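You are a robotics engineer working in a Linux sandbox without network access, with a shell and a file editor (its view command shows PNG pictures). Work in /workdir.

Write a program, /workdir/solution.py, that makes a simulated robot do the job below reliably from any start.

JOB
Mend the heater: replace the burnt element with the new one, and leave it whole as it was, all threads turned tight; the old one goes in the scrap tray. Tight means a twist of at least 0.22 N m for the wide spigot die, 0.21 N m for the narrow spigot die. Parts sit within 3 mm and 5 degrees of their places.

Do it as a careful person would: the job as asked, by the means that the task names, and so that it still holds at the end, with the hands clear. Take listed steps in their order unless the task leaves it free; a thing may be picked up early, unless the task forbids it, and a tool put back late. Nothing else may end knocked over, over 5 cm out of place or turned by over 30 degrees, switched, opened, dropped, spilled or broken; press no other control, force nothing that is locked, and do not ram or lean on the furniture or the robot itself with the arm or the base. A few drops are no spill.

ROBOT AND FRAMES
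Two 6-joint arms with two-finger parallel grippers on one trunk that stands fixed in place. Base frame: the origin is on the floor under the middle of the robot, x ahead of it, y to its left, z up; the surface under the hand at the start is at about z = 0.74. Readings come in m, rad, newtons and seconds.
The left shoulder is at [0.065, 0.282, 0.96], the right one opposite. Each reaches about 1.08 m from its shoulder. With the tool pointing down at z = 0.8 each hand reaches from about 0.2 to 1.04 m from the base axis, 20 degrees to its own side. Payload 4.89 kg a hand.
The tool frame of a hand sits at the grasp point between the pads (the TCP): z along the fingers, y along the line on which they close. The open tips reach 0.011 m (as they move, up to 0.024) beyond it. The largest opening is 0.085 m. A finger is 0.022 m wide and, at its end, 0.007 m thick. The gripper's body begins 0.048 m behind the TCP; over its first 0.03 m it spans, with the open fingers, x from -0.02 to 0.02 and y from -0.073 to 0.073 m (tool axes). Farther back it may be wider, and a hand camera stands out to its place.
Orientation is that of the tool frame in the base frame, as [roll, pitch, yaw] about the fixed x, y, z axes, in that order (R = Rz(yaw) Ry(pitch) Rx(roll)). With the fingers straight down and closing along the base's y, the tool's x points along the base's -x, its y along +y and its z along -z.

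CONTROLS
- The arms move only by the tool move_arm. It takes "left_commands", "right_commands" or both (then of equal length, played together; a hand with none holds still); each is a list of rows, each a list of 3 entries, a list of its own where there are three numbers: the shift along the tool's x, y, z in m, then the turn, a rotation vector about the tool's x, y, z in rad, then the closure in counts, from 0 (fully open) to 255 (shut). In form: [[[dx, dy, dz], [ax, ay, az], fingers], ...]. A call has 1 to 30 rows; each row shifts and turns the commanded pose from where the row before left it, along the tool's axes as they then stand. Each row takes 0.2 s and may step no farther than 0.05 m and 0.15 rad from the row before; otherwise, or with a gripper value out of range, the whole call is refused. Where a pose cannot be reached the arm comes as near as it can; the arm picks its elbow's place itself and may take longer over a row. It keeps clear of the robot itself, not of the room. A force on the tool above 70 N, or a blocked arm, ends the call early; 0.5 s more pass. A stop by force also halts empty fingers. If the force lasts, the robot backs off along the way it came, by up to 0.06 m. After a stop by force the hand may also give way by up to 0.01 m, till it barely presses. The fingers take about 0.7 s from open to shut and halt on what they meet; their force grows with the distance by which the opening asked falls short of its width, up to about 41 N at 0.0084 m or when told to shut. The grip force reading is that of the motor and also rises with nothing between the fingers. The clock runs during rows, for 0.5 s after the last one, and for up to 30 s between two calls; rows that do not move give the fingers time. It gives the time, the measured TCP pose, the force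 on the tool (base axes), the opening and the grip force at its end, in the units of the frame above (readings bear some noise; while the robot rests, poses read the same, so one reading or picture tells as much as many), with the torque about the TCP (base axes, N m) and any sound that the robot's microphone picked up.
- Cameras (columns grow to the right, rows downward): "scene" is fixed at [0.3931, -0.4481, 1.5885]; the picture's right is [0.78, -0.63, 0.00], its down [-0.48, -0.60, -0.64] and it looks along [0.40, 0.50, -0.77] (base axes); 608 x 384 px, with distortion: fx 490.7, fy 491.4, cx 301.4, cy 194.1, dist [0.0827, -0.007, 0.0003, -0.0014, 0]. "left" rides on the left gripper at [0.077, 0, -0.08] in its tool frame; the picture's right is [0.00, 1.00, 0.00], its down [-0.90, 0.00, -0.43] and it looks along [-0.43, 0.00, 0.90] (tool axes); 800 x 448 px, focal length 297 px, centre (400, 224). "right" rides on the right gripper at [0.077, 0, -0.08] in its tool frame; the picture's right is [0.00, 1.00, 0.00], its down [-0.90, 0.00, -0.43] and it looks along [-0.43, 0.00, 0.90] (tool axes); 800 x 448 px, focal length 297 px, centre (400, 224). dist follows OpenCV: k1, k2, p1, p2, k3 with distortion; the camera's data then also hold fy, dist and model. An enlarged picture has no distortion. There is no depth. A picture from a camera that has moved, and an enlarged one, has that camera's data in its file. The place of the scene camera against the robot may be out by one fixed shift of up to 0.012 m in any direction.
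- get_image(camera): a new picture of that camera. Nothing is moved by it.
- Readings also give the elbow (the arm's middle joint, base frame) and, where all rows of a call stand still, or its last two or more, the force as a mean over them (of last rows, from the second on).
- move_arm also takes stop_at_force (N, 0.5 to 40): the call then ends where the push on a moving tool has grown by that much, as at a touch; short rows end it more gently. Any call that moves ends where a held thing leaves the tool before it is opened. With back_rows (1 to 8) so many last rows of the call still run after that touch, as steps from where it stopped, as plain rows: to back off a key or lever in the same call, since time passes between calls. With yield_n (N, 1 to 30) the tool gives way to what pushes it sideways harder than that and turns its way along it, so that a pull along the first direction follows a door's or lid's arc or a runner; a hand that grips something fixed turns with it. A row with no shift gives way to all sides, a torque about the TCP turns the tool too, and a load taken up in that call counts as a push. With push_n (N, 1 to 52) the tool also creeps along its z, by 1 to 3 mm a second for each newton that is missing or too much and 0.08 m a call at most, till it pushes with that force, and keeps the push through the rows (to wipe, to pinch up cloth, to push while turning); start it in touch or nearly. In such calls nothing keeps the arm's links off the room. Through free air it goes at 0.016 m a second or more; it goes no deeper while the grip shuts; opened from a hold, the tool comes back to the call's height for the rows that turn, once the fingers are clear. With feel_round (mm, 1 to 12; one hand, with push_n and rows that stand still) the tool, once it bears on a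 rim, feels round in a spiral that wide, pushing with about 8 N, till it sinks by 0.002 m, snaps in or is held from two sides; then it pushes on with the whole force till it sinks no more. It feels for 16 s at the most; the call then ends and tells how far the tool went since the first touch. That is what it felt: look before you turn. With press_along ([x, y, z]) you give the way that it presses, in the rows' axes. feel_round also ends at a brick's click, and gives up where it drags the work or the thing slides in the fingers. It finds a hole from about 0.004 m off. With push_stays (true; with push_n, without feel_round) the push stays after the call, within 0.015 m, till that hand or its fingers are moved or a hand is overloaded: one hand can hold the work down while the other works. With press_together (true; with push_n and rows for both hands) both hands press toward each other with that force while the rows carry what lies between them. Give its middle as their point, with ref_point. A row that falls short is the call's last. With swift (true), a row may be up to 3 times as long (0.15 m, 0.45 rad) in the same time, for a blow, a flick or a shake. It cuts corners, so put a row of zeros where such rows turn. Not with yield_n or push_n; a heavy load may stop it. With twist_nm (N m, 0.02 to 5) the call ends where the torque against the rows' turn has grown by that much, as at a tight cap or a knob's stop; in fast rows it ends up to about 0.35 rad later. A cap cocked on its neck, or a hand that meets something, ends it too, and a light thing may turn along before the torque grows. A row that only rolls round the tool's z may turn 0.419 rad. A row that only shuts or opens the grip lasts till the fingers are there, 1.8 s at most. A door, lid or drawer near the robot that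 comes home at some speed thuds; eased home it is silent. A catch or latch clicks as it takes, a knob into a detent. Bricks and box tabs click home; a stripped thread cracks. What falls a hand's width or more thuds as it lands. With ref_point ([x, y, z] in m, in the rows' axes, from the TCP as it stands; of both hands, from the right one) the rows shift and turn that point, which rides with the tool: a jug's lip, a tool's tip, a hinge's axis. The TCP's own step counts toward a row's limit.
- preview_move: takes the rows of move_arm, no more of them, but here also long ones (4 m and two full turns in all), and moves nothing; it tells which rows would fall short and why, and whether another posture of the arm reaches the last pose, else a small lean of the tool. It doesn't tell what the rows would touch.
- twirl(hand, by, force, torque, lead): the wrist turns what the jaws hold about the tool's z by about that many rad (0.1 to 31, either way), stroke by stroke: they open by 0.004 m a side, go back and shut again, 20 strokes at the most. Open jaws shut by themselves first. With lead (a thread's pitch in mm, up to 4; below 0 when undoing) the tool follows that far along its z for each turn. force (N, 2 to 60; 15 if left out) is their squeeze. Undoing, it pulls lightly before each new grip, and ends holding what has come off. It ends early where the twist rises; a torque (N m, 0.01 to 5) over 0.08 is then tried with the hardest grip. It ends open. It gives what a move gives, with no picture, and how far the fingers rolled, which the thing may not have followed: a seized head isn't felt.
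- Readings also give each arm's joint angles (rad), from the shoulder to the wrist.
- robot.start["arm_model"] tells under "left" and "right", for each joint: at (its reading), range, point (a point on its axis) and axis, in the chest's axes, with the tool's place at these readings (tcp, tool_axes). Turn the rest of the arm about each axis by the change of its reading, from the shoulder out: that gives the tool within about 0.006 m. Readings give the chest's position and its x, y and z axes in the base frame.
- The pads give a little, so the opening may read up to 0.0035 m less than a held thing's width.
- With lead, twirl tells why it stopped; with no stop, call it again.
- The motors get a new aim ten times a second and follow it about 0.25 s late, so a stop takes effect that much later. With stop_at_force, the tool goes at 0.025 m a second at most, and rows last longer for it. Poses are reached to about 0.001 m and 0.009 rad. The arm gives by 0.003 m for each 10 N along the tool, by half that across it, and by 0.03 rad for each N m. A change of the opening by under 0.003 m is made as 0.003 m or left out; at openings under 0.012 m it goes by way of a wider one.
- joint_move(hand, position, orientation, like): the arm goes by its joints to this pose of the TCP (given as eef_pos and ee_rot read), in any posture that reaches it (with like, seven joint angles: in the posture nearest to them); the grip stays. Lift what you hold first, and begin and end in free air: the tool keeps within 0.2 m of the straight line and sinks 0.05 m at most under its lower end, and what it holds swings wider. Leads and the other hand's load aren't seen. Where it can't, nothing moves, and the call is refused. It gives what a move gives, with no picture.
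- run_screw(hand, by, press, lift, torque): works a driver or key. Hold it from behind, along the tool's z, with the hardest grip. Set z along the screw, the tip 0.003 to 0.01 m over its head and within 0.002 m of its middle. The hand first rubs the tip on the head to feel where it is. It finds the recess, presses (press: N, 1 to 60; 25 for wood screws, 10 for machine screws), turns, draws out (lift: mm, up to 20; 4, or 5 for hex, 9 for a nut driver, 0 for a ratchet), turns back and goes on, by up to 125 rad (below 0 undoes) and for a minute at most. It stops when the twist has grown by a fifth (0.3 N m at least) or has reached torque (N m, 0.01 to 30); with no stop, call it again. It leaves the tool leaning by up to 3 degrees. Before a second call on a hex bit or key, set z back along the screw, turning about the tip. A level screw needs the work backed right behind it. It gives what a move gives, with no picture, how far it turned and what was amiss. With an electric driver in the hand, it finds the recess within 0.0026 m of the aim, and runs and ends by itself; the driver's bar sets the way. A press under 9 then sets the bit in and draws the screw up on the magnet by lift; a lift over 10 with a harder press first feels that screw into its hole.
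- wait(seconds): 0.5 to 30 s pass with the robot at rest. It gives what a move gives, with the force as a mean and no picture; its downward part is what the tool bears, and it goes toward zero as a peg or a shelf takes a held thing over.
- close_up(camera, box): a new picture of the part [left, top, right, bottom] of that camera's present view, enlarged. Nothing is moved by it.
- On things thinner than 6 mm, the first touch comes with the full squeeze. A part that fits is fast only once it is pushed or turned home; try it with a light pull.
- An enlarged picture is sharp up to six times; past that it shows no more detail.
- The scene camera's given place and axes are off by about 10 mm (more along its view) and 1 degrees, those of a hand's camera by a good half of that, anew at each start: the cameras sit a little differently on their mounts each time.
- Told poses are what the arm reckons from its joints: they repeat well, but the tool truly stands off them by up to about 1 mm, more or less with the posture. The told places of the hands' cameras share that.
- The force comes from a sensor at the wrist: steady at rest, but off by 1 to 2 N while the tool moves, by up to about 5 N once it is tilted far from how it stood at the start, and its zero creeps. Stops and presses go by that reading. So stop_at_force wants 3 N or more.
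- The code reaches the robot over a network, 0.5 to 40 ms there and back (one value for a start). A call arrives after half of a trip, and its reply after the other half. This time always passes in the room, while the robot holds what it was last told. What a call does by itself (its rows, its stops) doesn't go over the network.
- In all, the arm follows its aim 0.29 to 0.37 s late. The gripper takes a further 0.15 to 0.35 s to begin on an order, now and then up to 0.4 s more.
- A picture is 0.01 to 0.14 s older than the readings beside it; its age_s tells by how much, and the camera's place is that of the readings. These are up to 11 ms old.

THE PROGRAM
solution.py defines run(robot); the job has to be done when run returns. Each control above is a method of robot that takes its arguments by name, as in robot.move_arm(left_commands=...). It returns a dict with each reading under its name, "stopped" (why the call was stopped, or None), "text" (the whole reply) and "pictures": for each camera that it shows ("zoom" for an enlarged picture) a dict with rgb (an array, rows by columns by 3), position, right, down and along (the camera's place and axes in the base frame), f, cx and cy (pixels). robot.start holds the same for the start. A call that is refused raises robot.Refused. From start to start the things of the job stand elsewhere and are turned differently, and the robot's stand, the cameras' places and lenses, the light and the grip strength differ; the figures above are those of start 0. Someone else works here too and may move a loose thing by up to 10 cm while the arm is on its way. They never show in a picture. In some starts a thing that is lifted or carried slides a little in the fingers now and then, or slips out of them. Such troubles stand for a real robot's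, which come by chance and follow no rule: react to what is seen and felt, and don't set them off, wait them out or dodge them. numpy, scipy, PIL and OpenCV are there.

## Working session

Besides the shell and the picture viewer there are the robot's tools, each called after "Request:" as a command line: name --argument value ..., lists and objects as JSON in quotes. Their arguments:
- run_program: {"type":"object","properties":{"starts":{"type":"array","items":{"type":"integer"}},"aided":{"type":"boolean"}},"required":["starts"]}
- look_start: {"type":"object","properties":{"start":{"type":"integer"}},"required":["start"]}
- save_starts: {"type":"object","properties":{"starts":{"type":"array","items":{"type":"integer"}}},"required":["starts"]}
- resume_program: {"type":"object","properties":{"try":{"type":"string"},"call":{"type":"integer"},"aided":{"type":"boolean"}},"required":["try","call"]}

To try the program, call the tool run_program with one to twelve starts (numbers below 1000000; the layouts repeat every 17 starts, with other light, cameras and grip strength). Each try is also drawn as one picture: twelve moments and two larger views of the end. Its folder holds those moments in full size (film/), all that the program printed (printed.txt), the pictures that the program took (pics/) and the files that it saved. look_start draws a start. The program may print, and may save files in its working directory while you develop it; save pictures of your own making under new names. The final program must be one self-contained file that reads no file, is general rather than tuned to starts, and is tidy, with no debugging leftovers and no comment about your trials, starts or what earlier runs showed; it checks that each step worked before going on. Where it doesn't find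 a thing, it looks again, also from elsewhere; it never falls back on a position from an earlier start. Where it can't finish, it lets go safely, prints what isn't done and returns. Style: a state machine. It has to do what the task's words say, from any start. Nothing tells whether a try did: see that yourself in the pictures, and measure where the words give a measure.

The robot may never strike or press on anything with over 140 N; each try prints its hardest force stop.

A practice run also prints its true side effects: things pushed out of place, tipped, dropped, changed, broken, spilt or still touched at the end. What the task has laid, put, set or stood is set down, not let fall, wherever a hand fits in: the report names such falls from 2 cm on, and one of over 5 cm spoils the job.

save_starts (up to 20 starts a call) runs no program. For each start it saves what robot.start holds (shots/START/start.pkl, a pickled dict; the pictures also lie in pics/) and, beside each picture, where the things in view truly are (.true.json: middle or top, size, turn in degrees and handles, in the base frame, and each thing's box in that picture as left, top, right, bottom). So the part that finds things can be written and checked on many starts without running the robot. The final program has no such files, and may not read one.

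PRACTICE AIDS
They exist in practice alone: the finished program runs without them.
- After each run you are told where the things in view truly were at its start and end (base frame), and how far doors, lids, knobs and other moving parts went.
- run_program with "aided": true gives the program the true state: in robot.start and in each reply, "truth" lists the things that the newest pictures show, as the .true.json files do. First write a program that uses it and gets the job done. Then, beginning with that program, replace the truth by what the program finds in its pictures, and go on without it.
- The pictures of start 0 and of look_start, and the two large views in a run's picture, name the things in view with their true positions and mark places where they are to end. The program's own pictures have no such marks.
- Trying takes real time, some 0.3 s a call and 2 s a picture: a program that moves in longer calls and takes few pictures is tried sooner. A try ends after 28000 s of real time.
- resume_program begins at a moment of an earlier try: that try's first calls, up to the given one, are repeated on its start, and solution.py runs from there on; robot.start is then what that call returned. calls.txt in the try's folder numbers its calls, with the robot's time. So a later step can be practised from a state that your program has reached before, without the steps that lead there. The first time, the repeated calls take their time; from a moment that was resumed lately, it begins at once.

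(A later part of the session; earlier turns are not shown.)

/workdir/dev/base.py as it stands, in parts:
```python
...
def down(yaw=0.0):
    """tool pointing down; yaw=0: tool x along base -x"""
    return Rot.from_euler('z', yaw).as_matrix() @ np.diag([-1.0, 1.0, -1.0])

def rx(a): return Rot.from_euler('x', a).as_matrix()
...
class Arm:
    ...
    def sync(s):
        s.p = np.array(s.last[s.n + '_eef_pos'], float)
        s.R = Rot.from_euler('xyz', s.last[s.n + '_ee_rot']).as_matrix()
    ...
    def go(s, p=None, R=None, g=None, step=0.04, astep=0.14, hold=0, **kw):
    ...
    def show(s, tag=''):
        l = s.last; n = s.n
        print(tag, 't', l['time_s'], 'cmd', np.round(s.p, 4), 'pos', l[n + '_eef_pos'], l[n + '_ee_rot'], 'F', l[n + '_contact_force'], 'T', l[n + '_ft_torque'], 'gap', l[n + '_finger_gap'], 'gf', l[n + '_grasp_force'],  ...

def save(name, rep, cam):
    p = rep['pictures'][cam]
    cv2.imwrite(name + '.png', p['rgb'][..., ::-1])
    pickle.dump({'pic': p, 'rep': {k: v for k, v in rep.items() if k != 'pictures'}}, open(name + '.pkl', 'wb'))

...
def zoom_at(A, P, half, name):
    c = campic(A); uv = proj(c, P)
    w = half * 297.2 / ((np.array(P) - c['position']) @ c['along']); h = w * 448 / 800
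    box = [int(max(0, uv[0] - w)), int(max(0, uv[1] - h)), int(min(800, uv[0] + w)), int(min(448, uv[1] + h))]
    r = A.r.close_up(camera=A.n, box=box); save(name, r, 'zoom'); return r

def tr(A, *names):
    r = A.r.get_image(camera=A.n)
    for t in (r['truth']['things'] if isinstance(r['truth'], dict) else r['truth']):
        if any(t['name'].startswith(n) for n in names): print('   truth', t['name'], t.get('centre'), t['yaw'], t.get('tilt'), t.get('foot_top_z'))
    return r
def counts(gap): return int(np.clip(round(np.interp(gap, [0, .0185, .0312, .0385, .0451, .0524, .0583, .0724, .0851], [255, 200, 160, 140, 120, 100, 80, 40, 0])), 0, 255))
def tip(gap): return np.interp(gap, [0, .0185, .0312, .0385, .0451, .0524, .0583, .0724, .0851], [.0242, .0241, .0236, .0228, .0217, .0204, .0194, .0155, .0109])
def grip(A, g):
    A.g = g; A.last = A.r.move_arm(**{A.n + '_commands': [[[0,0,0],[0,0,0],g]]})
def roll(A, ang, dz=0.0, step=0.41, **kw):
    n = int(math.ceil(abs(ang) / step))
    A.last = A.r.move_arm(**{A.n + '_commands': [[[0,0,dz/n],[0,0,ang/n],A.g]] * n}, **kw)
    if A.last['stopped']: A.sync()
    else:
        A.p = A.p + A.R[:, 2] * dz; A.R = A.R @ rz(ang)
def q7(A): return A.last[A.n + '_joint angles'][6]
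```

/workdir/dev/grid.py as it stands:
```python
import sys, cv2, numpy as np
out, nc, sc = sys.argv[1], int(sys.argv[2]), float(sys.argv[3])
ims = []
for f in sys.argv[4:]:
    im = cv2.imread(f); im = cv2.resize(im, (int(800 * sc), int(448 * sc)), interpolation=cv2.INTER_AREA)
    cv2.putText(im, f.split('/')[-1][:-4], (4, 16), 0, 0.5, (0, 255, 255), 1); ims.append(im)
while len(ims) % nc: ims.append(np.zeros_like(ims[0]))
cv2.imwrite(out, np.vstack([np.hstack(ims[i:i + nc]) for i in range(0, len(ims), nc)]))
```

View /tmp/a.png

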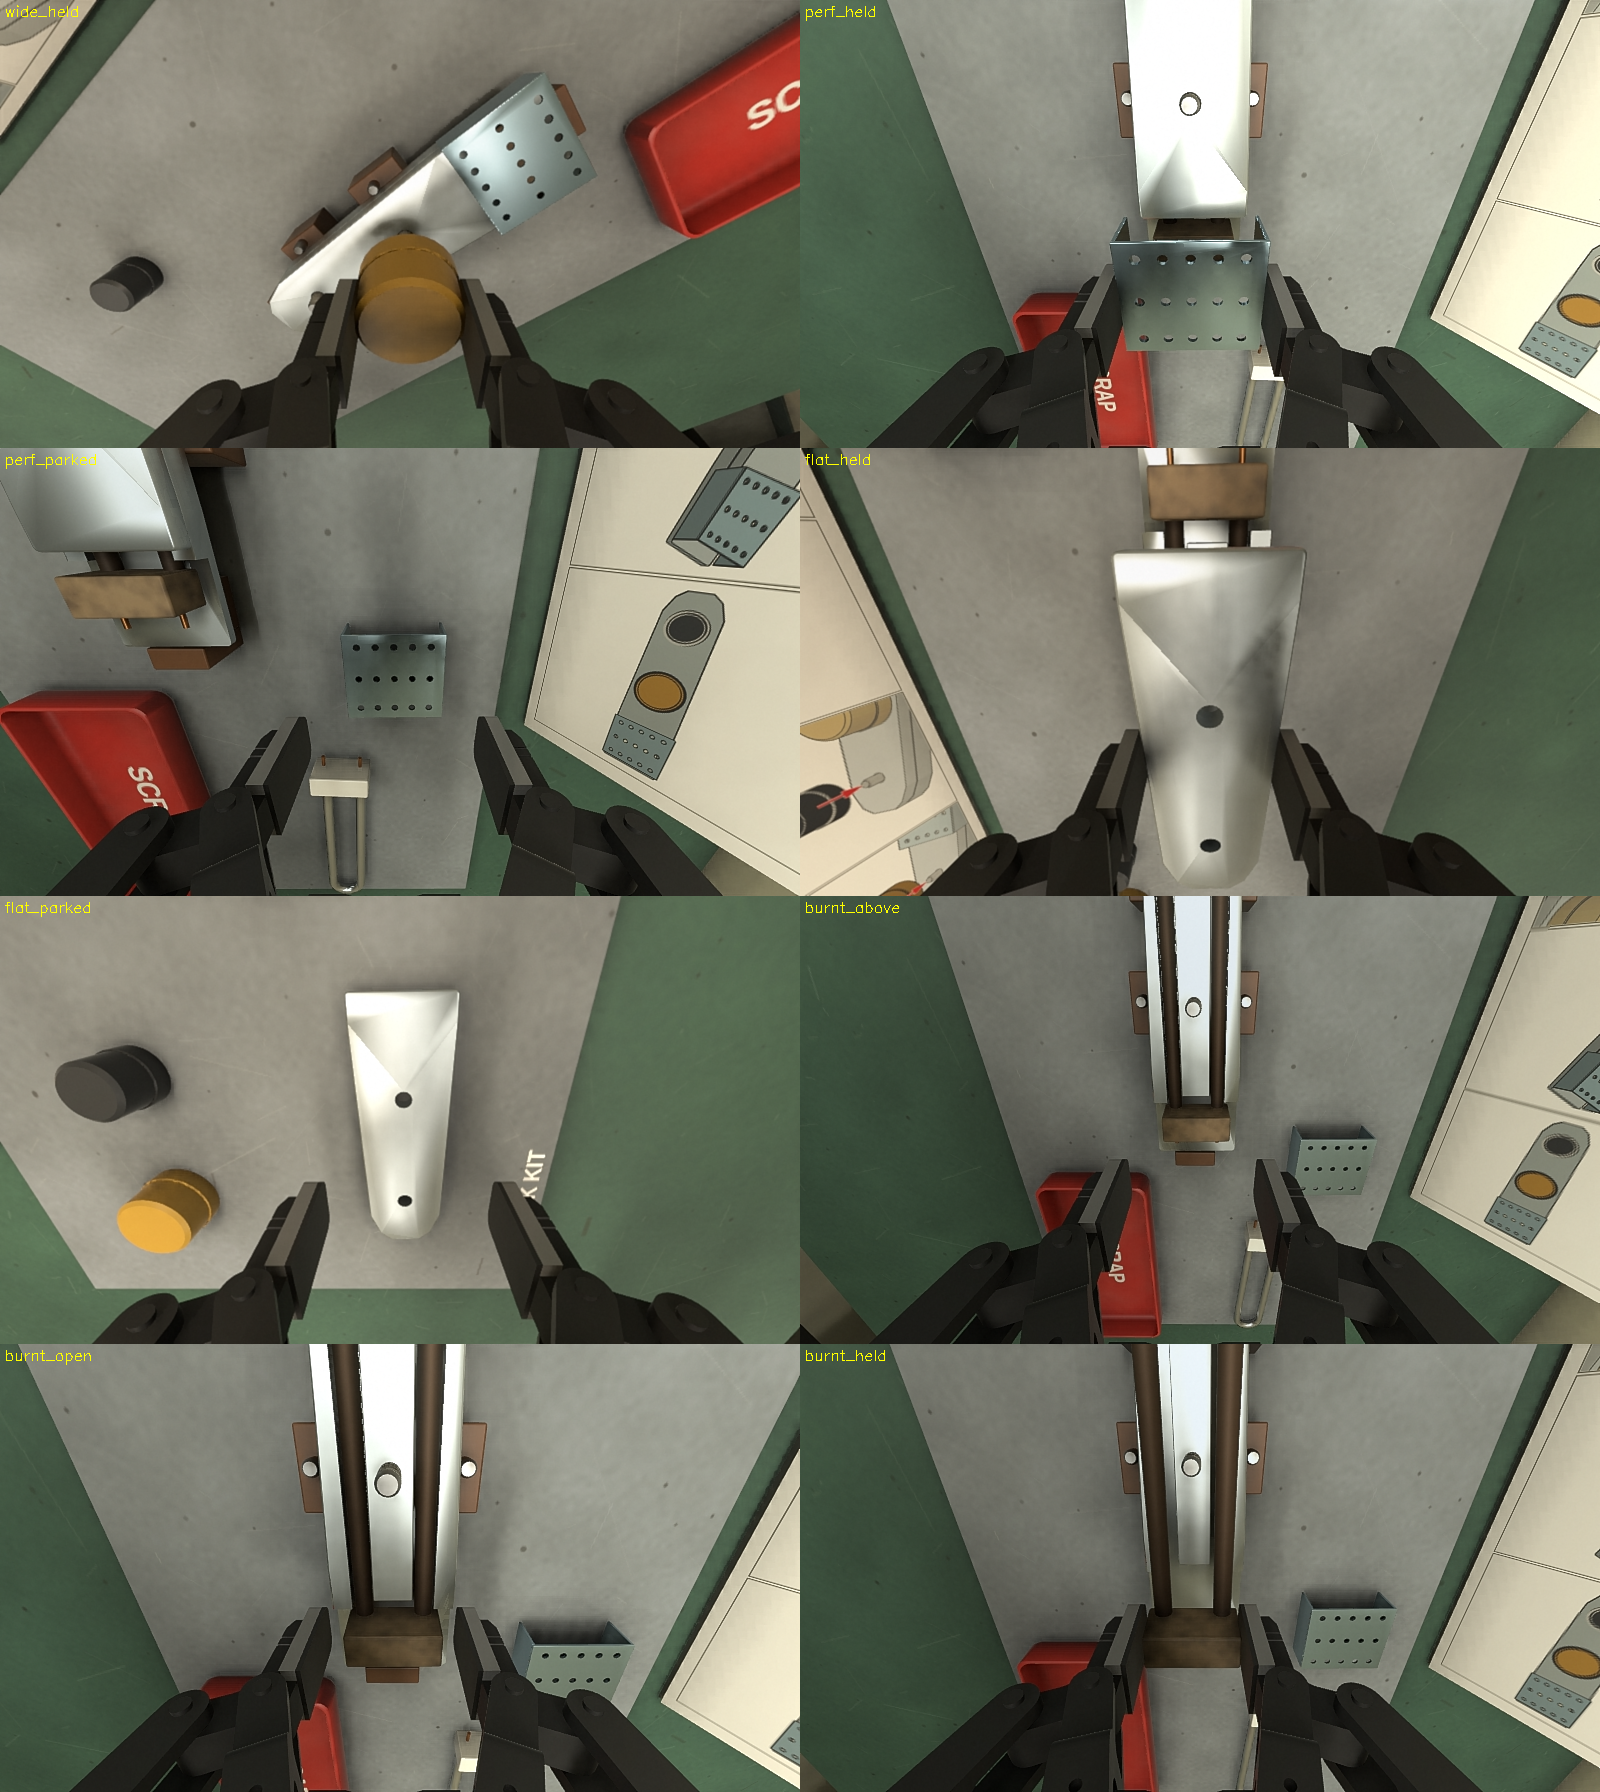

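```bash
cd /workdir && cat >> dev/base.py <<'EOF'

def to(A, p=None, R=None, fine=True, **kw):
    A.sync(); p = A.p.copy() if p is None else np.array(p, float); R = A.R if R is None else R
    A.go(p, R, **kw)
    if fine and not A.last['stopped']:
        for k in range(2):
            A.sync()
            e = np.linalg.norm(A.p - p); a = np.linalg.norm(Rot.from_matrix(A.R.T @ R).as_rotvec())
            if e < 0.0004 and a < 0.004: break
            A.go(p, R)
    A.sync()
EOF
cat > dev/e1.py <<'EOF'
import time
def lower(A, z0, z1, f=3):
    A.sync(); to(A, [A.p[0], A.p[1], z0], step=0.02); A.go([A.p[0], A.p[1], z1], step=0.002, stop_at_force=f); A.show('lowered'); A.sync()
def leave(A, w):
    grip(A, counts(w + 0.012)); A.sync(); A.go(A.p + [0, 0, 0.06])
def pick(A, P, R, ztip, w, name):
    to(A, [P[0], P[1], 0.87], R, g=counts(w + 0.014), fine=False)
    to(A, [P[0], P[1], ztip + tip(w)], R, step=0.02); A.show()
    grip(A, 255); A.show('closed')
    A.go([P[0], P[1], 0.86], step=0.01); A.show('lift')
    save(name + '_held', tr(A, name, 'groov'), A.n)
def run(robot):
    t0 = time.time()
    A = Arm(robot, 'right'); L = Arm(robot, 'left'); A.g = 255
    RR = down(-math.pi/2); RL = down(math.pi/2)
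    to(A, [0.599, -0.271, 0.853], RR); lower(A, 0.792, 0.78); leave(A, 0.04); tr(A, 'burnt', 'scrap')
    to(A, [0.684, -0.03, 0.87], RR); zoom_at(A, [0.684, 0.041, 0.795], 0.12, 'g0')
    to(A, [0.70, 0.0, 0.86], down()); zoom_at(A, [0.684, -0.01, 0.79], 0.06, 'g1')
    to(A, [0.70, 0.10, 0.86], down()); zoom_at(A, [0.684, 0.10, 0.79], 0.06, 'g2')
    a = math.radians(87); b = np.array([0.747, -0.241]) + 0.068 * np.array([math.cos(a), math.sin(a)])
    to(A, [b[0], b[1], 0.88], down(a))
    pick(A, b, down(a), 0.760, 0.040, 'element')
    to(A, [0.6845, -0.1, 0.87], down(), fine=False)
    to(A, [0.6845, -0.021, 0.86], RR); save('el_over', tr(A, 'element', 'groov'), 'right')
    lower(A, 0.83, 0.812); tr(A, 'element', 'groov'); leave(A, 0.04); save('el_in', tr(A, 'element', 'groov'), 'right')
    to(A, [0.6, -0.3, 0.95], fine=False)
    pick(L, [0.621, 0.270], RL, 0.7515, 0.048, 'flat')
    to(L, [0.6843, 0.0597, 0.85], RL); tr(L, 'flat', 'groov'); lower(L, 0.841, 0.812); tr(L, 'flat'); leave(L, 0.048); tr(L, 'flat', 'elem')
    to(L, [0.6, 0.4, 0.95], fine=False)
    pick(A, [0.790, -0.081], RR, 0.7585, 0.056, 'perf')
    to(A, [0.6845, -0.028, 0.85], RR); tr(A, 'perf'); to(A, [0.6845, -0.028, 0.836], RR)
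    for k in range(14):
        A.go(A.p + [0, 0, -0.002], step=0.001, hold=2); A.show('push')
        if A.last['right_contact_force'][2] > 25: break
    print(A.last['text'])
    tr(A, 'perf', 'groov'); A.go(A.p + [0, 0, 0.005]); leave(A, 0.056); tr(A, 'perf')
    to(A, [0.6, -0.3, 0.95], fine=False)
    print('real', time.time() - t0)
EOF
cat dev/base.py dev/e1.py > solution.py; tail -2 runs/006_start1/calls.txt
```

```text
136 230.7 s move_arm
137 230.7 s get_image
```

Request:
resume_program --try "006_start1" --call 137 --aided true

```text
start 1: the program ran to its end; ended at 346 s after 94 calls; force stops 0; side effects: none; picture: runs/007_start1/film.png
truly, at the start (base frame, m): element middle [0.747, -0.241, 0.76], turned 87.0 degrees; flat plate half middle [0.684, 0.063, 0.799], turned -90.0 degrees; perforated heat shield middle [0.684, -0.028, 0.799], turned -90.0 degrees; wide spigot die middle [0.684, 0.04, 0.819], turned -90.0 degrees; narrow spigot die middle [0.684, 0.106, 0.819], turned -90.0 degrees; burnt element middle [0.684, 0.047, 0.796], turned -90.0 degrees; scrap top [0.599, -0.203, 0.754], turned -90.0 degrees; scrap tray middle [0.599, -0.203, 0.762], turned -90.0 degrees; grooved plate half middle [0.684, 0.041, 0.797], turned -90.0 degrees; rework kit board middle [0.694, 0.042, 0.765], turned -90.0 degrees; rework kit leaflet middle [0.977, 0.079, 0.873], turned -90.0 degrees
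truly, at the end (base frame, m): element middle [0.684, 0.047, 0.796], turned -90.0 degrees; flat plate half middle [0.684, 0.063, 0.799], turned -89.0 degrees; perforated heat shield middle [0.685, -0.028, 0.8], turned -90.0 degrees; wide spigot die middle [0.76, 0.32, 0.765], turned 149.0 degrees; narrow spigot die middle [0.761, 0.24, 0.765], turned -89.0 degrees; burnt element middle [0.599, -0.202, 0.764], turned -90.0 degrees; scrap top [0.599, -0.203, 0.754], turned -90.0 degrees; scrap tray middle [0.599, -0.203, 0.762], turned -90.0 degrees; grooved plate half middle [0.684, 0.041, 0.797], turned -89.0 degrees; rework kit board middle [0.694, 0.042, 0.765], turned -90.0 degrees
01, 0.01] gap 0.0561 gf 33.3 stop None
push t 329.1 cmd [ 0.6852 -0.0283  0.8221] pos [0.6854, -0.0281, 0.822] [-3.136, -0.005, 1.569] F [-0.1, 0.4, 0.9] T [-0.05, -0.01, 0.02] gap 0.0561 gf 34.0 stop None
push t 330.6 cmd [ 0.6852 -0.0283  0.8201] pos [0.6854, -0.0282, 0.8197] [-3.136, -0.005, 1.569] F [0.1, 0.4, 0.6] T [-0.05, 0.01, 0.02] gap 0.0561 gf 34.2 stop None
push t 332.1 cmd [ 0.6852 -0.0283  0.8181] pos [0.6852, -0.0281, 0.8178] [-3.136, -0.005, 1.569] F [-0.3, 0.7, 0.6] T [-0.1, -0.05, 0.02] gap 0.0561 gf 33.3 stop None
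push t 333.6 cmd [ 0.6852 -0.0283  0.8161] pos [0.6854, -0.028, 0.8166] [-3.136, -0.005, 1.569] F [0.0, 0.5, 3.2] T [-0.08, -0.03, 0.01] gap 0.0561 gf 33.5 stop None
push t 335.1 cmd [ 0.6852 -0.0283  0.8141] pos [0.6855, -0.0279, 0.8166] [-3.138, -0.005, 1.569] F [-0.4, 0.3, 5.8] T [-0.06, -0.02, 0.02] gap 0.0561 gf 33.5 stop None
push t 336.6 cmd [ 0.6852 -0.0283  0.8121] pos [0.6851, -0.0278, 0.8165] [-3.138, -0.007, 1.569] F [0.1, 0.3, 9.7] T [-0.1, -0.02, 0.01] gap 0.0561 gf 33.3 stop None
push t 338.1 cmd [ 0.6852 -0.0283  0.8101] pos [0.6855, -0.0276, 0.8165] [-3.14, -0.007, 1.569] F [-2.0, -0.5, 13.6] T [-0.09, 0.0, 0.02] gap 0.0561 gf 33.9 stop None
push t 339.6 cmd [ 0.6852 -0.0283  0.8081] pos [0.6855, -0.0275, 0.8164] [-3.14, -0.007, 1.569] F [-1.3, -1.0, 17.4] T [-0.09, -0.01, 0.01] gap 0.0561 gf 33.5 stop None
time_s: 339.6
left_eef_pos: [0.5984, 0.4001, 0.949]
left_ee_rot: [3.141, 0.0, -1.572]
left_contact_force: [-0.2, 0.5, 0.2]
left_mean force: [-0.08, 0.63, 0.02]
left_ft_torque: [-0.1, -0.01, 0.0]
left_finger_gap: 0.0607
left_grasp_force: 0.0
left_joint angles: [-0.215, 0.183, 0.0, 1.883, 2.068, 1.571, 1.356]
left_elbow: [0.1368, 0.4301, 1.3778]
right_eef_pos: [0.6855, -0.0275, 0.8164]
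right_ee_rot: [-3.14, -0.007, 1.569]
right_contact_force: [-1.3, -1.0, 17.4]
right_mean force: [-1.05, -0.95, 17.38]
right_ft_torque: [-0.09, -0.01, 0.01]
right_finger_gap: 0.0561
right_grasp_force: 33.5
right_joint angles: [0.375, 0.764, 0.0, 1.368, 2.135, 1.564, 1.948]
right_elbow: [0.3309, -0.3059, 1.2668]
right joints allow a turn about the tool's z of: [1.047, -4.887]
chest position: [-0.0005, -0.0001, 0.96]
chest axes: [[1.0, 0.0, 0.0004], [0.0, 1.0, 0.0], [-0.0004, 0.0, 1.0]]
   truth perforated heat shield [0.685, -0.027, 0.799] -90.0 0 [0.788, 0.811]
   truth grooved plate half [0.684, 0.041, 0.797] -89.0 0 [0.78, 0.814]
   truth perforated heat shield [0.685, -0.028, 0.8] -90.0 0 [0.788, 0.811]
real 148.53979921340942
```

```bash
cd /workdir/runs/007* && pwd && cut -c1-200 printed.txt | sed 's/cmd \[[^]]*\]//; s/stop None//' | head -48;  python3 /workdir/dev/grid.py /tmp/a.png 2 1 g0.png g1.png g2.png element_held.png el_over.png el_in.png
```

```text
/workdir/runs/007_start1
lowered t 239.7  pos [0.5996, -0.2712, 0.7857] [-3.14, -0.005, 1.572] F [-0.2, 0.3, 1.0] T [-0.06, -0.01, 0.01] gap 0.04 gf 33.9 stop stopped in row 6 (right hand): the fo
   truth burnt element [0.599, -0.202, 0.764] -90.0 0 [0.752, 0.776]
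   truth scrap None -90.0 None None
   truth scrap tray [0.599, -0.203, 0.762] -90.0 0 [0.75, 0.775]
 t 262.1  pos [0.7504, -0.1732, 0.7828] [3.141, 0.001, -1.625] F [-0.1, 0.1, 0.5] T [-0.02, -0.02, 0.01] gap 0.0539 gf 0.2 
closed t 264.1  pos [0.7504, -0.1732, 0.7829] [3.141, 0.001, -1.625] F [-0.3, 0.2, 0.6] T [-0.03, -0.04, 0.0] gap 0.04 gf 33.7 
lift t 266.4  pos [0.7503, -0.1733, 0.8595] [-3.14, 0.003, -1.625] F [0.2, 0.1, -0.9] T [0.0, 0.03, -0.01] gap 0.04 gf 33.9 
   truth element [0.746, -0.241, 0.837] 87.0 0 [0.825, 0.849]
   truth grooved plate half [0.684, 0.041, 0.797] -89.0 0 [0.78, 0.814]
   truth element [0.685, 0.047, 0.837] -90.0 0 [0.825, 0.849]
   truth grooved plate half [0.684, 0.041, 0.797] -89.0 0 [0.78, 0.814]
lowered t 278.2  pos [0.6852, -0.0201, 0.8223] [3.141, -0.005, 1.578] F [-0.1, 0.6, 0.1] T [-0.12, -0.01, 0.01] gap 0.04 gf 34.0 stop stopped in row 7 (right hand): the fo
   truth element [0.685, 0.048, 0.802] -90.0 2 [0.787, 0.817]
   truth grooved plate half [0.684, 0.041, 0.797] -89.0 0 [0.78, 0.814]
   truth element [0.685, 0.047, 0.796] -90.0 0 [0.784, 0.808]
   truth grooved plate half [0.684, 0.041, 0.797] -89.0 0 [0.78, 0.814]
 t 287.9  pos [0.621, 0.2705, 0.7727] [3.136, 0.007, -1.573] F [-0.4, 0.6, -0.5] T [-0.08, -0.02, 0.02] gap 0.0616 gf 0.0 
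closed t 289.9  pos [0.6208, 0.2706, 0.7728] [3.136, 0.007, -1.573] F [-0.3, 0.5, -0.8] T [-0.05, 0.01, 0.02] gap 0.0484 gf 34.1 
lift t 292.4  pos [0.6205, 0.27, 0.8601] [3.136, 0.007, -1.573] F [-0.4, 0.4, -2.8] T [-0.07, -0.04, 0.0] gap 0.0484 gf 34.0 
   truth flat plate half [0.621, 0.273, 0.843] -89.0 0 [0.838, 0.848]
   truth grooved plate half [0.684, 0.041, 0.797] -89.0 0 [0.78, 0.814]
   truth flat plate half [0.685, 0.062, 0.833] -88.0 0 [0.827, 0.839]
   truth grooved plate half [0.684, 0.041, 0.797] -89.0 0 [0.78, 0.814]
lowered t 297.6  pos [0.6846, 0.0597, 0.8358] [3.141, 0.0, -1.572] F [-1.0, 0.3, -0.9] T [-0.06, -0.13, 0.02] gap 0.0484 gf 33.0 stop stopped in row 5 (left hand): the force 
   truth flat plate half [0.685, 0.062, 0.818] -88.0 1 [0.813, 0.824]
   truth element [0.684, 0.047, 0.796] -90.0 0 [0.784, 0.808]
   truth flat plate half [0.684, 0.063, 0.799] -89.0 0 [0.794, 0.804]
 t 308.3  pos [0.7902, -0.0807, 0.7781] [-3.136, -0.005, 1.569] F [-0.3, 0.3, 0.6] T [-0.03, -0.04, 0.01] gap 0.07 gf 0.1 
closed t 310.3  pos [0.7903, -0.0807, 0.7782] [-3.136, -0.005, 1.569] F [-0.1, 0.4, 0.6] T [-0.06, -0.03, 0.01] gap 0.0561 gf 33.4 
lift t 312.8  pos [0.789, -0.0807, 0.8602] [-3.136, -0.005, 1.569] F [-0.4, 0.4, -0.4] T [-0.06, -0.05, -0.01] gap 0.0561 gf 33.6 
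   truth perforated heat shield [0.789, -0.081, 0.843] -90.0 0 [0.832, 0.855]
   truth grooved plate half [0.684, 0.041, 0.797] -89.0 0 [0.78, 0.814]
   truth perforated heat shield [0.684, -0.028, 0.833] -89.0 0 [0.822, 0.844]
push t 320.1  pos [0.6854, -0.028, 0.834] [-3.136, -0.005, 1.569] F [-0.5, 0.2, 0.4] T [-0.03, -0.08, 0.01] gap 0.0561 gf 33.8 
push t 321.6  pos [0.6853, -0.0281, 0.8322] [-3.136, -0.005, 1.569] F [-0.4, 0.3, -0.1] T [-0.03, -0.04, 0.01] gap 0.0561 gf 33.4 
push t 323.1  pos [0.6852, -0.0285, 0.8302] [-3.136, -0.005, 1.569] F [-0.1, 0.1, 0.3] T [-0.02, -0.01, 0.01] gap 0.0561 gf 33.7 
push t 324.6  pos [0.6853, -0.0283, 0.8282] [-3.136, -0.005, 1.569] F [-0.2, 0.4, 0.2] T [-0.06, -0.03, 0.01] gap 0.0561 gf 33.6 
push t 326.1  pos [0.6852, -0.0282, 0.8262] [-3.136, -0.005, 1.569] F [-0.1, 0.2, 0.2] T [-0.04, -0.01, 0.02] gap 0.0561 gf 33.8 
push t 327.6  pos [0.6853, -0.028, 0.8242] [-3.136, -0.005, 1.569] F [-0.2, 0.6, 0.4] T [-0.08, -0.01, 0.01] gap 0.0561 gf 33.3 
push t 329.1  pos [0.6854, -0.0281, 0.822] [-3.136, -0.005, 1.569] F [-0.1, 0.4, 0.9] T [-0.05, -0.01, 0.02] gap 0.0561 gf 34.0 
push t 330.6  pos [0.6854, -0.0282, 0.8197] [-3.136, -0.005, 1.569] F [0.1, 0.4, 0.6] T [-0.05, 0.01, 0.02] gap 0.0561 gf 34.2 
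push t 332.1  pos [0.6852, -0.0281, 0.8178] [-3.136, -0.005, 1.569] F [-0.3, 0.7, 0.6] T [-0.1, -0.05, 0.02] gap 0.0561 gf 33.3 
push t 333.6  pos [0.6854, -0.028, 0.8166] [-3.136, -0.005, 1.569] F [0.0, 0.5, 3.2] T [-0.08, -0.03, 0.01] gap 0.0561 gf 33.5 
push t 335.1  pos [0.6855, -0.0279, 0.8166] [-3.138, -0.005, 1.569] F [-0.4, 0.3, 5.8] T [-0.06, -0.02, 0.02] gap 0.0561 gf 33.5 
push t 336.6  pos [0.6851, -0.0278, 0.8165] [-3.138, -0.007, 1.569] F [0.1, 0.3, 9.7] T [-0.1, -0.02, 0.01] gap 0.0561 gf 33.3 
push t 338.1  pos [0.6855, -0.0276, 0.8165] [-3.14, -0.007, 1.569] F [-2.0, -0.5, 13.6] T [-0.09, 0.0, 0.02] gap 0.0561 gf 33.9 
push t 339.6  pos [0.6855, -0.0275, 0.8164] [-3.14, -0.007, 1.569] F [-1.3, -1.0, 17.4] T [-0.09, -0.01, 0.01] gap 0.0561 gf 33.5 
time_s: 339.6
```

View /tmp/a.png

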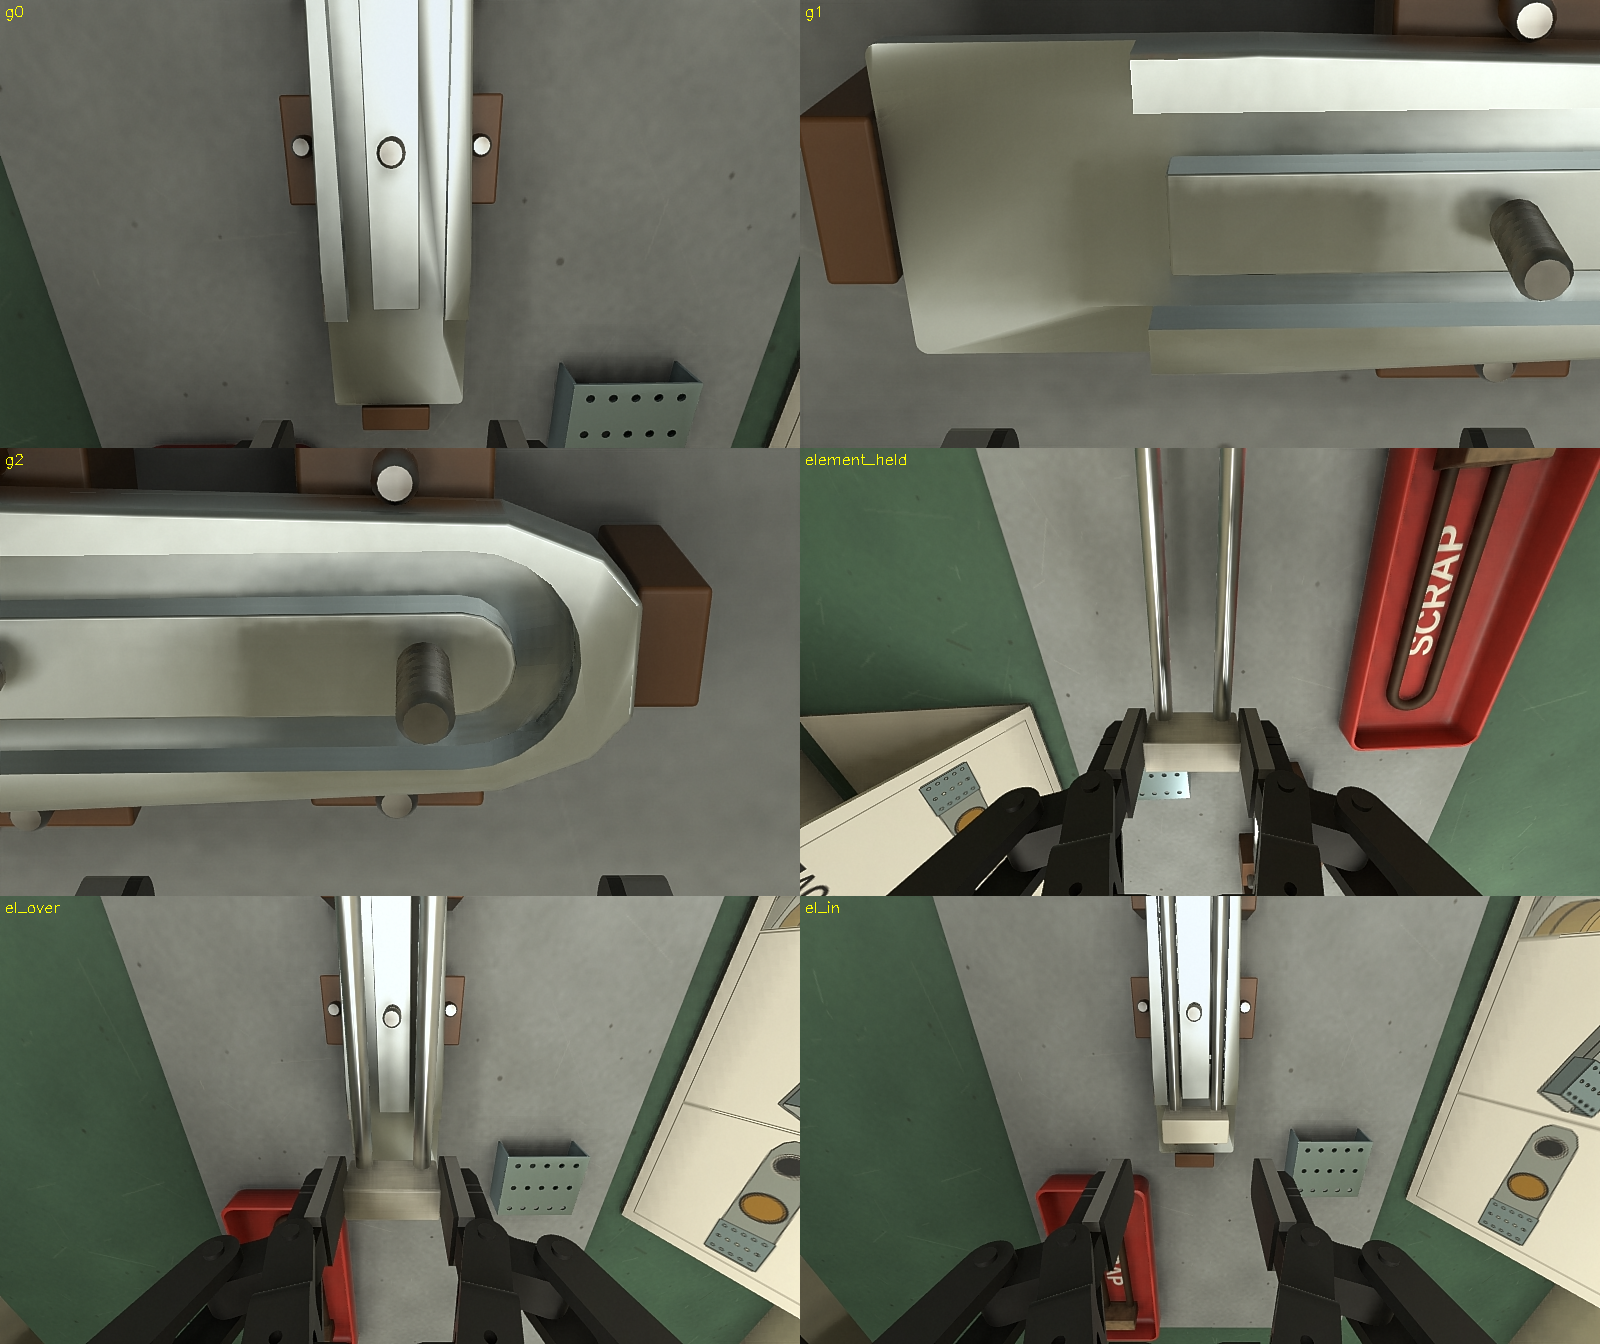

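```bash
cd /workdir && cat >> dev/base.py <<'EOF'

def extra(rep):
    return ' | '.join(l for l in rep['text'].split('\n') if not l.startswith(('left', 'right', 'chest', 'time')))
EOF
cat > dev/e1.py <<'EOF'
import time
def pull(A, n, look=True):
    for k in range(n):
        A.go(A.p + [0, 0, 0.0015], step=0.0015, hold=2); A.show('pull ' + extra(A.last))
        if look and k in (2, 5): tr(A, 'perf', 'groov', 'flat')
def push(A, F):
    for k in range(30):
        A.go(A.p + [0, 0, -0.002], step=0.001, hold=2); A.show('push ' + extra(A.last))
        if A.last['right_contact_force'][2] > F: break
    tr(A, 'perf', 'groov')
    A.sync(); z = A.p[2]
    while A.last['right_contact_force'][2] > 2:
        A.go(A.p + [0, 0, min(0.004, A.last['right_contact_force'][2] * 0.0004)], hold=1)
    A.sync(); A.show('relaxed')
def run(robot):
    t0 = time.time()
    A = Arm(robot, 'right'); L = Arm(robot, 'left'); A.g = counts(0.07)
    RR = down(-math.pi/2); RL = down(math.pi/2)
    to(A, [0.6848, -0.028, 0.87], RR, fine=False); to(A, [0.6848, -0.028, 0.8165], RR); grip(A, 255); A.show()
    pull(A, 6)
    push(A, 42)
    pull(A, 9)
    print('real', time.time() - t0)
EOF
cat dev/base.py dev/e1.py > solution.py; tail -1 runs/007_start1/calls.txt
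```

```text
231 345.8 s move_arm
```

Request:
resume_program --try "007_start1" --call 231 --aided true

```text
start 1: the program ran to its end; ended at 424 s after 61 calls; force stops 0; side effects: rw shield is still touched; picture: runs/008_start1/film.png
truly, at the start (base frame, m): element middle [0.747, -0.241, 0.76], turned 87.0 degrees; flat plate half middle [0.684, 0.063, 0.799], turned -90.0 degrees; perforated heat shield middle [0.684, -0.028, 0.799], turned -90.0 degrees; wide spigot die middle [0.684, 0.04, 0.819], turned -90.0 degrees; narrow spigot die middle [0.684, 0.106, 0.819], turned -90.0 degrees; burnt element middle [0.684, 0.047, 0.796], turned -90.0 degrees; scrap top [0.599, -0.203, 0.754], turned -90.0 degrees; scrap tray middle [0.599, -0.203, 0.762], turned -90.0 degrees; grooved plate half middle [0.684, 0.041, 0.797], turned -90.0 degrees; rework kit board middle [0.694, 0.042, 0.765], turned -90.0 degrees; rework kit leaflet middle [0.977, 0.079, 0.873], turned -90.0 degrees
truly, at the end (base frame, m): element middle [0.684, 0.046, 0.81], turned -90.0 degrees; flat plate half middle [0.684, 0.062, 0.813], turned -89.0 degrees; perforated heat shield middle [0.685, -0.029, 0.813], turned -90.0 degrees; wide spigot die middle [0.76, 0.32, 0.765], turned 149.0 degrees; narrow spigot die middle [0.761, 0.24, 0.765], turned -89.0 degrees; burnt element middle [0.599, -0.202, 0.764], turned -90.0 degrees; scrap top [0.599, -0.203, 0.754], turned -90.0 degrees; grooved plate half middle [0.685, 0.04, 0.811], turned -89.0 degrees; rework kit board middle [0.694, 0.042, 0.765], turned -90.0 degrees; scrap tray middle [0.599, -0.203, 0.762], turned -90.0 degrees; rework kit leaflet middle [0.977, 0.079, 0.873], turned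 -90.0 degrees; bolt tub middle [0.674, 0.744, 0.755], turned -90.0 degrees
.14, 0.22] gap 0.0561 gf 32.4 stop None
push  t 405.7 cmd [ 0.6854 -0.0285  0.7658] pos [0.686, -0.0269, 0.7831] [3.133, -0.005, 1.575] F [-8.7, 0.0, 36.7] T [-0.07, -0.05, 0.15] gap 0.0563 gf 33.5 stop None
   truth perforated heat shield [0.686, -0.028, 0.798] -90.0 0 [0.787, 0.81]
   truth grooved plate half [0.685, 0.041, 0.797] -89.0 0 [0.78, 0.814]
relaxed t 412.3 cmd [ 0.6854 -0.0277  0.7832] pos [0.6854, -0.0277, 0.7832] [3.14, -0.004, 1.569] F [2.0, 6.6, -2.7] T [-0.22, 0.01, -0.01] gap 0.0563 gf 32.9 stop None
pull  t 413.6 cmd [ 0.6854 -0.0277  0.7847] pos [0.6853, -0.0277, 0.7835] [-3.141, -0.002, 1.567] F [0.4, 4.0, -2.7] T [-0.17, -0.09, -0.06] gap 0.0563 gf 33.2 stop None
pull  t 414.9 cmd [ 0.6854 -0.0277  0.7862] pos [0.6848, -0.0277, 0.7838] [3.142, 0.002, 1.567] F [1.0, 5.6, -4.9] T [-0.21, -0.03, -0.1] gap 0.0563 gf 33.0 stop None
pull  t 416.2 cmd [ 0.6854 -0.0277  0.7877] pos [0.6846, -0.0277, 0.785] [-3.14, 0.007, 1.567] F [-0.4, 6.2, -7.0] T [-0.31, 0.0, -0.11] gap 0.0563 gf 33.2 stop None
   truth flat plate half [0.684, 0.063, 0.8] -89.0 1 [0.794, 0.806]
   truth perforated heat shield [0.685, -0.028, 0.8] -90.0 1 [0.789, 0.812]
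   truth grooved plate half [0.684, 0.041, 0.798] -90.0 1 [0.78, 0.816]
pull  t 417.5 cmd [ 0.6854 -0.0277  0.7892] pos [0.6846, -0.0275, 0.7858] [-3.14, 0.007, 1.567] F [0.0, 6.5, -7.4] T [-0.34, -0.02, -0.1] gap 0.0563 gf 33.0 stop None
pull  t 418.8 cmd [ 0.6854 -0.0277  0.7907] pos [0.6848, -0.0276, 0.7872] [-3.14, 0.007, 1.567] F [-0.3, 6.7, -7.5] T [-0.38, -0.06, -0.11] gap 0.0563 gf 33.3 stop None
pull  t 420.1 cmd [ 0.6854 -0.0277  0.7922] pos [0.6845, -0.0277, 0.7893] [-3.14, 0.009, 1.565] F [-0.1, 6.8, -7.2] T [-0.38, -0.03, -0.13] gap 0.0563 gf 33.2 stop None
   truth flat plate half [0.684, 0.063, 0.804] -89.0 1 [0.798, 0.81]
   truth perforated heat shield [0.685, -0.028, 0.805] -90.0 1 [0.793, 0.817]
   truth grooved plate half [0.684, 0.041, 0.802] -90.0 1 [0.784, 0.821]
pull  t 421.4 cmd [ 0.6854 -0.0277  0.7937] pos [0.6853, -0.0288, 0.7924] [-3.141, 0.011, 1.569] F [-0.4, 0.5, -5.7] T [-0.45, -0.05, 0.0] gap 0.0563 gf 32.9 stop None
pull  t 422.7 cmd [ 0.6854 -0.0277  0.7952] pos [0.6852, -0.0285, 0.7948] [-3.141, 0.011, 1.569] F [-0.2, 0.3, -5.8] T [-0.42, -0.02, -0.01] gap 0.0563 gf 33.5 stop None
pull  t 424.0 cmd [ 0.6854 -0.0277  0.7967] pos [0.6852, -0.0285, 0.7977] [-3.142, 0.006, 1.569] F [0.0, 0.2, -5.9] T [-0.41, 0.02, -0.02] gap 0.0563 gf 33.0 stop None
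real 198.57768034934998
```

```bash
cd /workdir/runs/008* && pwd && cut -c1-260 printed.txt | sed 's/cmd \[[^]]*\]//; s/stop None//; s/gf [0-9.]*//' | head -36
```

```text
/workdir/runs/008_start1
 t 353.0  pos [0.6853, -0.0285, 0.8168] [3.142, -0.002, 1.569] F [-0.5, 0.4, 0.6] T [-0.06, -0.06, 0.0] gap 0.0561  
pull  t 354.3  pos [0.6854, -0.0284, 0.8179] [3.142, -0.002, 1.569] F [-0.3, 0.4, -0.1] T [-0.07, -0.04, 0.0] gap 0.0561  
pull  t 355.6  pos [0.6853, -0.0282, 0.8201] [3.142, -0.002, 1.569] F [-0.2, 0.2, -0.5] T [-0.03, -0.03, 0.01] gap 0.0561  
pull  t 356.9  pos [0.6853, -0.0283, 0.8211] [3.142, -0.002, 1.569] F [-0.3, 0.2, -0.8] T [-0.02, -0.03, 0.0] gap 0.0561  
   truth flat plate half [0.684, 0.063, 0.799] -89.0 0 [0.794, 0.804]
   truth perforated heat shield [0.685, -0.028, 0.804] -90.0 0 [0.793, 0.816]
   truth grooved plate half [0.684, 0.041, 0.797] -89.0 0 [0.78, 0.814]
pull  t 358.2  pos [0.6853, -0.0284, 0.8227] [3.142, -0.002, 1.569] F [-0.4, 0.1, -0.3] T [-0.01, -0.06, 0.0] gap 0.0561  
pull  t 359.5  pos [0.6853, -0.0281, 0.8245] [3.142, -0.002, 1.569] F [-0.5, 0.2, -0.3] T [-0.03, -0.06, 0.0] gap 0.0561  
pull  t 360.8  pos [0.6853, -0.0282, 0.8258] [3.142, -0.002, 1.569] F [-0.6, 0.4, -0.4] T [-0.06, -0.09, -0.01] gap 0.0561  
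   truth flat plate half [0.684, 0.063, 0.799] -89.0 0 [0.794, 0.804]
   truth perforated heat shield [0.685, -0.028, 0.809] -90.0 0 [0.797, 0.82]
   truth grooved plate half [0.684, 0.041, 0.797] -89.0 0 [0.78, 0.814]
push  t 362.3  pos [0.6852, -0.0284, 0.8238] [3.142, 0.0, 1.569] F [-0.3, 0.2, 0.1] T [-0.02, -0.03, 0.0] gap 0.0561  
push  t 363.8  pos [0.6853, -0.0284, 0.8216] [3.142, -0.002, 1.569] F [-0.3, 0.3, 0.0] T [-0.04, -0.04, 0.01] gap 0.0561  
push  t 365.3  pos [0.6854, -0.0283, 0.8199] [3.142, 0.0, 1.569] F [-0.4, 0.6, 0.4] T [-0.09, -0.04, 0.01] gap 0.0561  
push  t 366.8  pos [0.6853, -0.0282, 0.8177] [3.142, 0.0, 1.569] F [-0.8, 0.2, 0.7] T [-0.05, -0.1, 0.01] gap 0.0561  
push  t 368.3  pos [0.6853, -0.0282, 0.8169] [-3.14, -0.002, 1.569] F [-0.4, 0.7, 3.1] T [-0.08, -0.04, 0.02] gap 0.0561  
push  t 369.8  pos [0.6854, -0.0282, 0.8168] [3.142, -0.002, 1.569] F [-1.1, 0.1, 7.3] T [-0.07, -0.02, 0.01] gap 0.0561  
push  t 371.3  pos [0.6855, -0.0282, 0.8167] [3.142, -0.002, 1.571] F [-2.4, -0.8, 11.5] T [-0.04, 0.01, 0.04] gap 0.0561  
push  t 372.8  pos [0.6855, -0.0281, 0.8167] [-3.141, -0.004, 1.571] F [-3.4, -1.3, 15.6] T [-0.06, 0.07, 0.06] gap 0.0561  
push  t 374.3  pos [0.6856, -0.0281, 0.8166] [-3.141, -0.004, 1.572] F [-4.3, -1.8, 19.6] T [-0.07, 0.11, 0.1] gap 0.0561  
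push  t 375.8  pos [0.6856, -0.0281, 0.8166] [-3.141, -0.004, 1.572] F [-5.2, -2.2, 21.7] T [-0.06, 0.08, 0.11] gap 0.0561  
push heard: snap t 377.3  pos [0.6853, -0.0284, 0.8155] [-3.141, -0.003, 1.574] F [-5.9, -2.9, 25.9] T [-0.06, 0.2, 0.12] gap 0.0561  
push  t 378.8  pos [0.6854, -0.0284, 0.8154] [3.14, -0.003, 1.574] F [-7.2, -3.5, 29.5] T [-0.07, 0.15, 0.12] gap 0.0561  
push  t 380.3  pos [0.6856, -0.0283, 0.8141] [3.14, -0.002, 1.574] F [-7.4, -3.4, 30.3] T [-0.09, 0.14, 0.13] gap 0.0561  
push  t 381.8  pos [0.6856, -0.0281, 0.8124] [3.14, -0.003, 1.576] F [-7.4, -3.4, 30.4] T [-0.06, 0.15, 0.16] gap 0.0561  
push  t 383.3  pos [0.6854, -0.0278, 0.8106] [3.14, -0.003, 1.576] F [-7.4, -3.4, 30.3] T [-0.07, 0.18, 0.17] gap 0.0561  
push  t 384.8  pos [0.6855, -0.0276, 0.8087] [3.14, -0.005, 1.576] F [-6.9, -1.1, 30.3] T [-0.06, 0.25, 0.17] gap 0.0561  
push  t 386.2  pos [0.6857, -0.0276, 0.805] [3.14, -0.005, 1.574] F [-6.8, -0.7, 28.6] T [-0.07, 0.16, 0.13] gap 0.0561  
push  t 387.7  pos [0.6856, -0.0275, 0.8041] [3.137, -0.005, 1.575] F [-4.3, -0.8, 30.3] T [-0.05, 0.16, 0.15] gap 0.0561  
push  t 389.2  pos [0.6857, -0.0276, 0.8015] [3.138, -0.005, 1.576] F [-7.0, -0.9, 29.6] T [-0.05, 0.12, 0.16] gap 0.0561  
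push  t 390.7  pos [0.6859, -0.0274, 0.8] [3.137, -0.005, 1.575] F [-4.4, -0.8, 29.8] T [-0.05, 0.11, 0.14] gap 0.0561  
push  t 392.2  pos [0.6858, -0.0271, 0.7979] [3.137, -0.005, 1.575] F [-4.9, -0.9, 29.5] T [-0.02, 0.09, 0.14] gap 0.0561  
push  t 393.7  pos [0.6859, -0.027, 0.7957] [3.137, -0.005, 1.575] F [-5.3, -1.2, 29.4] T [-0.01, 0.07, 0.14] gap 0.0561  
push  t 395.2  pos [0.6859, -0.0271, 0.7935] [3.137, -0.005, 1.575] F [-5.6, -1.0, 29.5] T [-0.05, 0.08, 0.14] gap 0.0557  
```

```bash
cd /workdir
cat > dev/e1.py <<'EOF'
import time
def F(A): return np.array(A.last[A.n + '_contact_force'])
def brief(A, tag):
    l = A.last; print(tag, l['time_s'], l[A.n + '_eef_pos'], 'F', l[A.n + '_contact_force'], 'T', l[A.n + '_ft_torque'], extra(l)[:90])
def press(A):
    RR = down(math.pi/2)
    to(A, [0.6848, -0.028, 0.87], RR, g=255, fine=False); to(A, [0.6848, -0.028, 0.838], RR)
    for k in range(14):
        A.go(A.p + [0, 0, -0.003], step=0.001)
        if F(A)[2] > 10: brief(A, 'push')
        if F(A)[2] > 40 or 'snap' in A.last['text']: break
    to(A, [0.6848, -0.028, 0.87], RR, fine=False); tr(A, 'perf', 'groov')
def run(robot):
    t0 = time.time()
    A = Arm(robot, 'right'); L = Arm(robot, 'left'); A.g = counts(0.07)
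    RR = down(math.pi/2)
    press(A)
    th = math.radians(35); RH = rx(-th) @ down(-math.pi/2)
    c = np.array([0.6845, 0.026, 0.804]); P = c - RH @ [0.011, 0, 0.0242]
    to(A, [0.6848, -0.028, 0.87], RR, g=counts(0.07), fine=False); to(A, [0.6848, -0.028, 0.8165], RR); grip(A, 255)
    to(L, [0.6, 0.3, 0.95], down(), g=255, fine=False)
    to(L, P + [0, 0.03, 0.05], RH, fine=False); brief(L, 'L over'); to(L, P + [0, 0, 0.003], RH); brief(L, 'L at'); print(P)
    for k in range(10):
        L.go(L.p + [0, 0, -0.003], step=0.001); brief(L, 'L push')
        if F(L)[2] > 28: break
    save('hold', robot.get_image(camera='scene'), 'scene')
    for k in range(16):
        A.go(A.p + [0, 0, 0.0015], step=0.0015); brief(A, 'pull ' + str(A.last['left_contact_force']))
        if k > 2 and F(A)[2] > -1.5: break
    tr(A, 'perf', 'groov')
    to(L, P + [0, 0.03, 0.05], RH, fine=False); to(L, [0.7, 0.3, 0.92], down(), fine=False)
    to(A, [0.6848, -0.028, 0.817], RR, step=0.003); grip(A, counts(0.07)); to(A, [0.6848, -0.028, 0.87], fine=False)
    press(A); to(A, [0.6, -0.3, 0.95], down(), fine=False)
    # wide die
    to(L, [0.76, 0.32, 0.85], down(), g=counts(0.054), fine=False); to(L, [0.76, 0.32, 0.785], down()); grip(L, 255)
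    to(L, [0.76, 0.32, 0.875], fine=False); to(L, [0.6843, 0.040, 0.875], down(), fine=False); L.sync(); roll(L, -2.6)
    R = L.R.copy(); to(L, [0.6843, 0.040, 0.852], R); tr(L, 'wide', 'groov')
    for k in range(12):
        L.go(L.p + [0, 0, -0.0015], step=0.0015); brief(L, 'seat')
        if F(L)[2] > 4: break
    tr(L, 'wide')
    for k in range(8):
        roll(L, 5.2, 0.00103, twist_nm=0.12); brief(L, 'turned')
        if L.last['stopped']: break
        grip(L, counts(0.05)); roll(L, -5.2); grip(L, 255); brief(L, 'closed')
        if k < 2: tr(L, 'wide')
    tr(L, 'wide', 'groov'); print(q7(L))
    grip(L, counts(0.05)); roll(L, -1.5); grip(L, 255); brief(L, 'closed')
    for k in range(14):
        roll(L, 0.03); brief(L, 'tight %.3f' % q7(L))
        if abs(L.last['left_ft_torque'][2]) > 0.45: break
    tr(L, 'wide', 'groov')
    print('real', time.time() - t0)
EOF
cat dev/base.py dev/e1.py > solution.py
```

```text
(no output)
```

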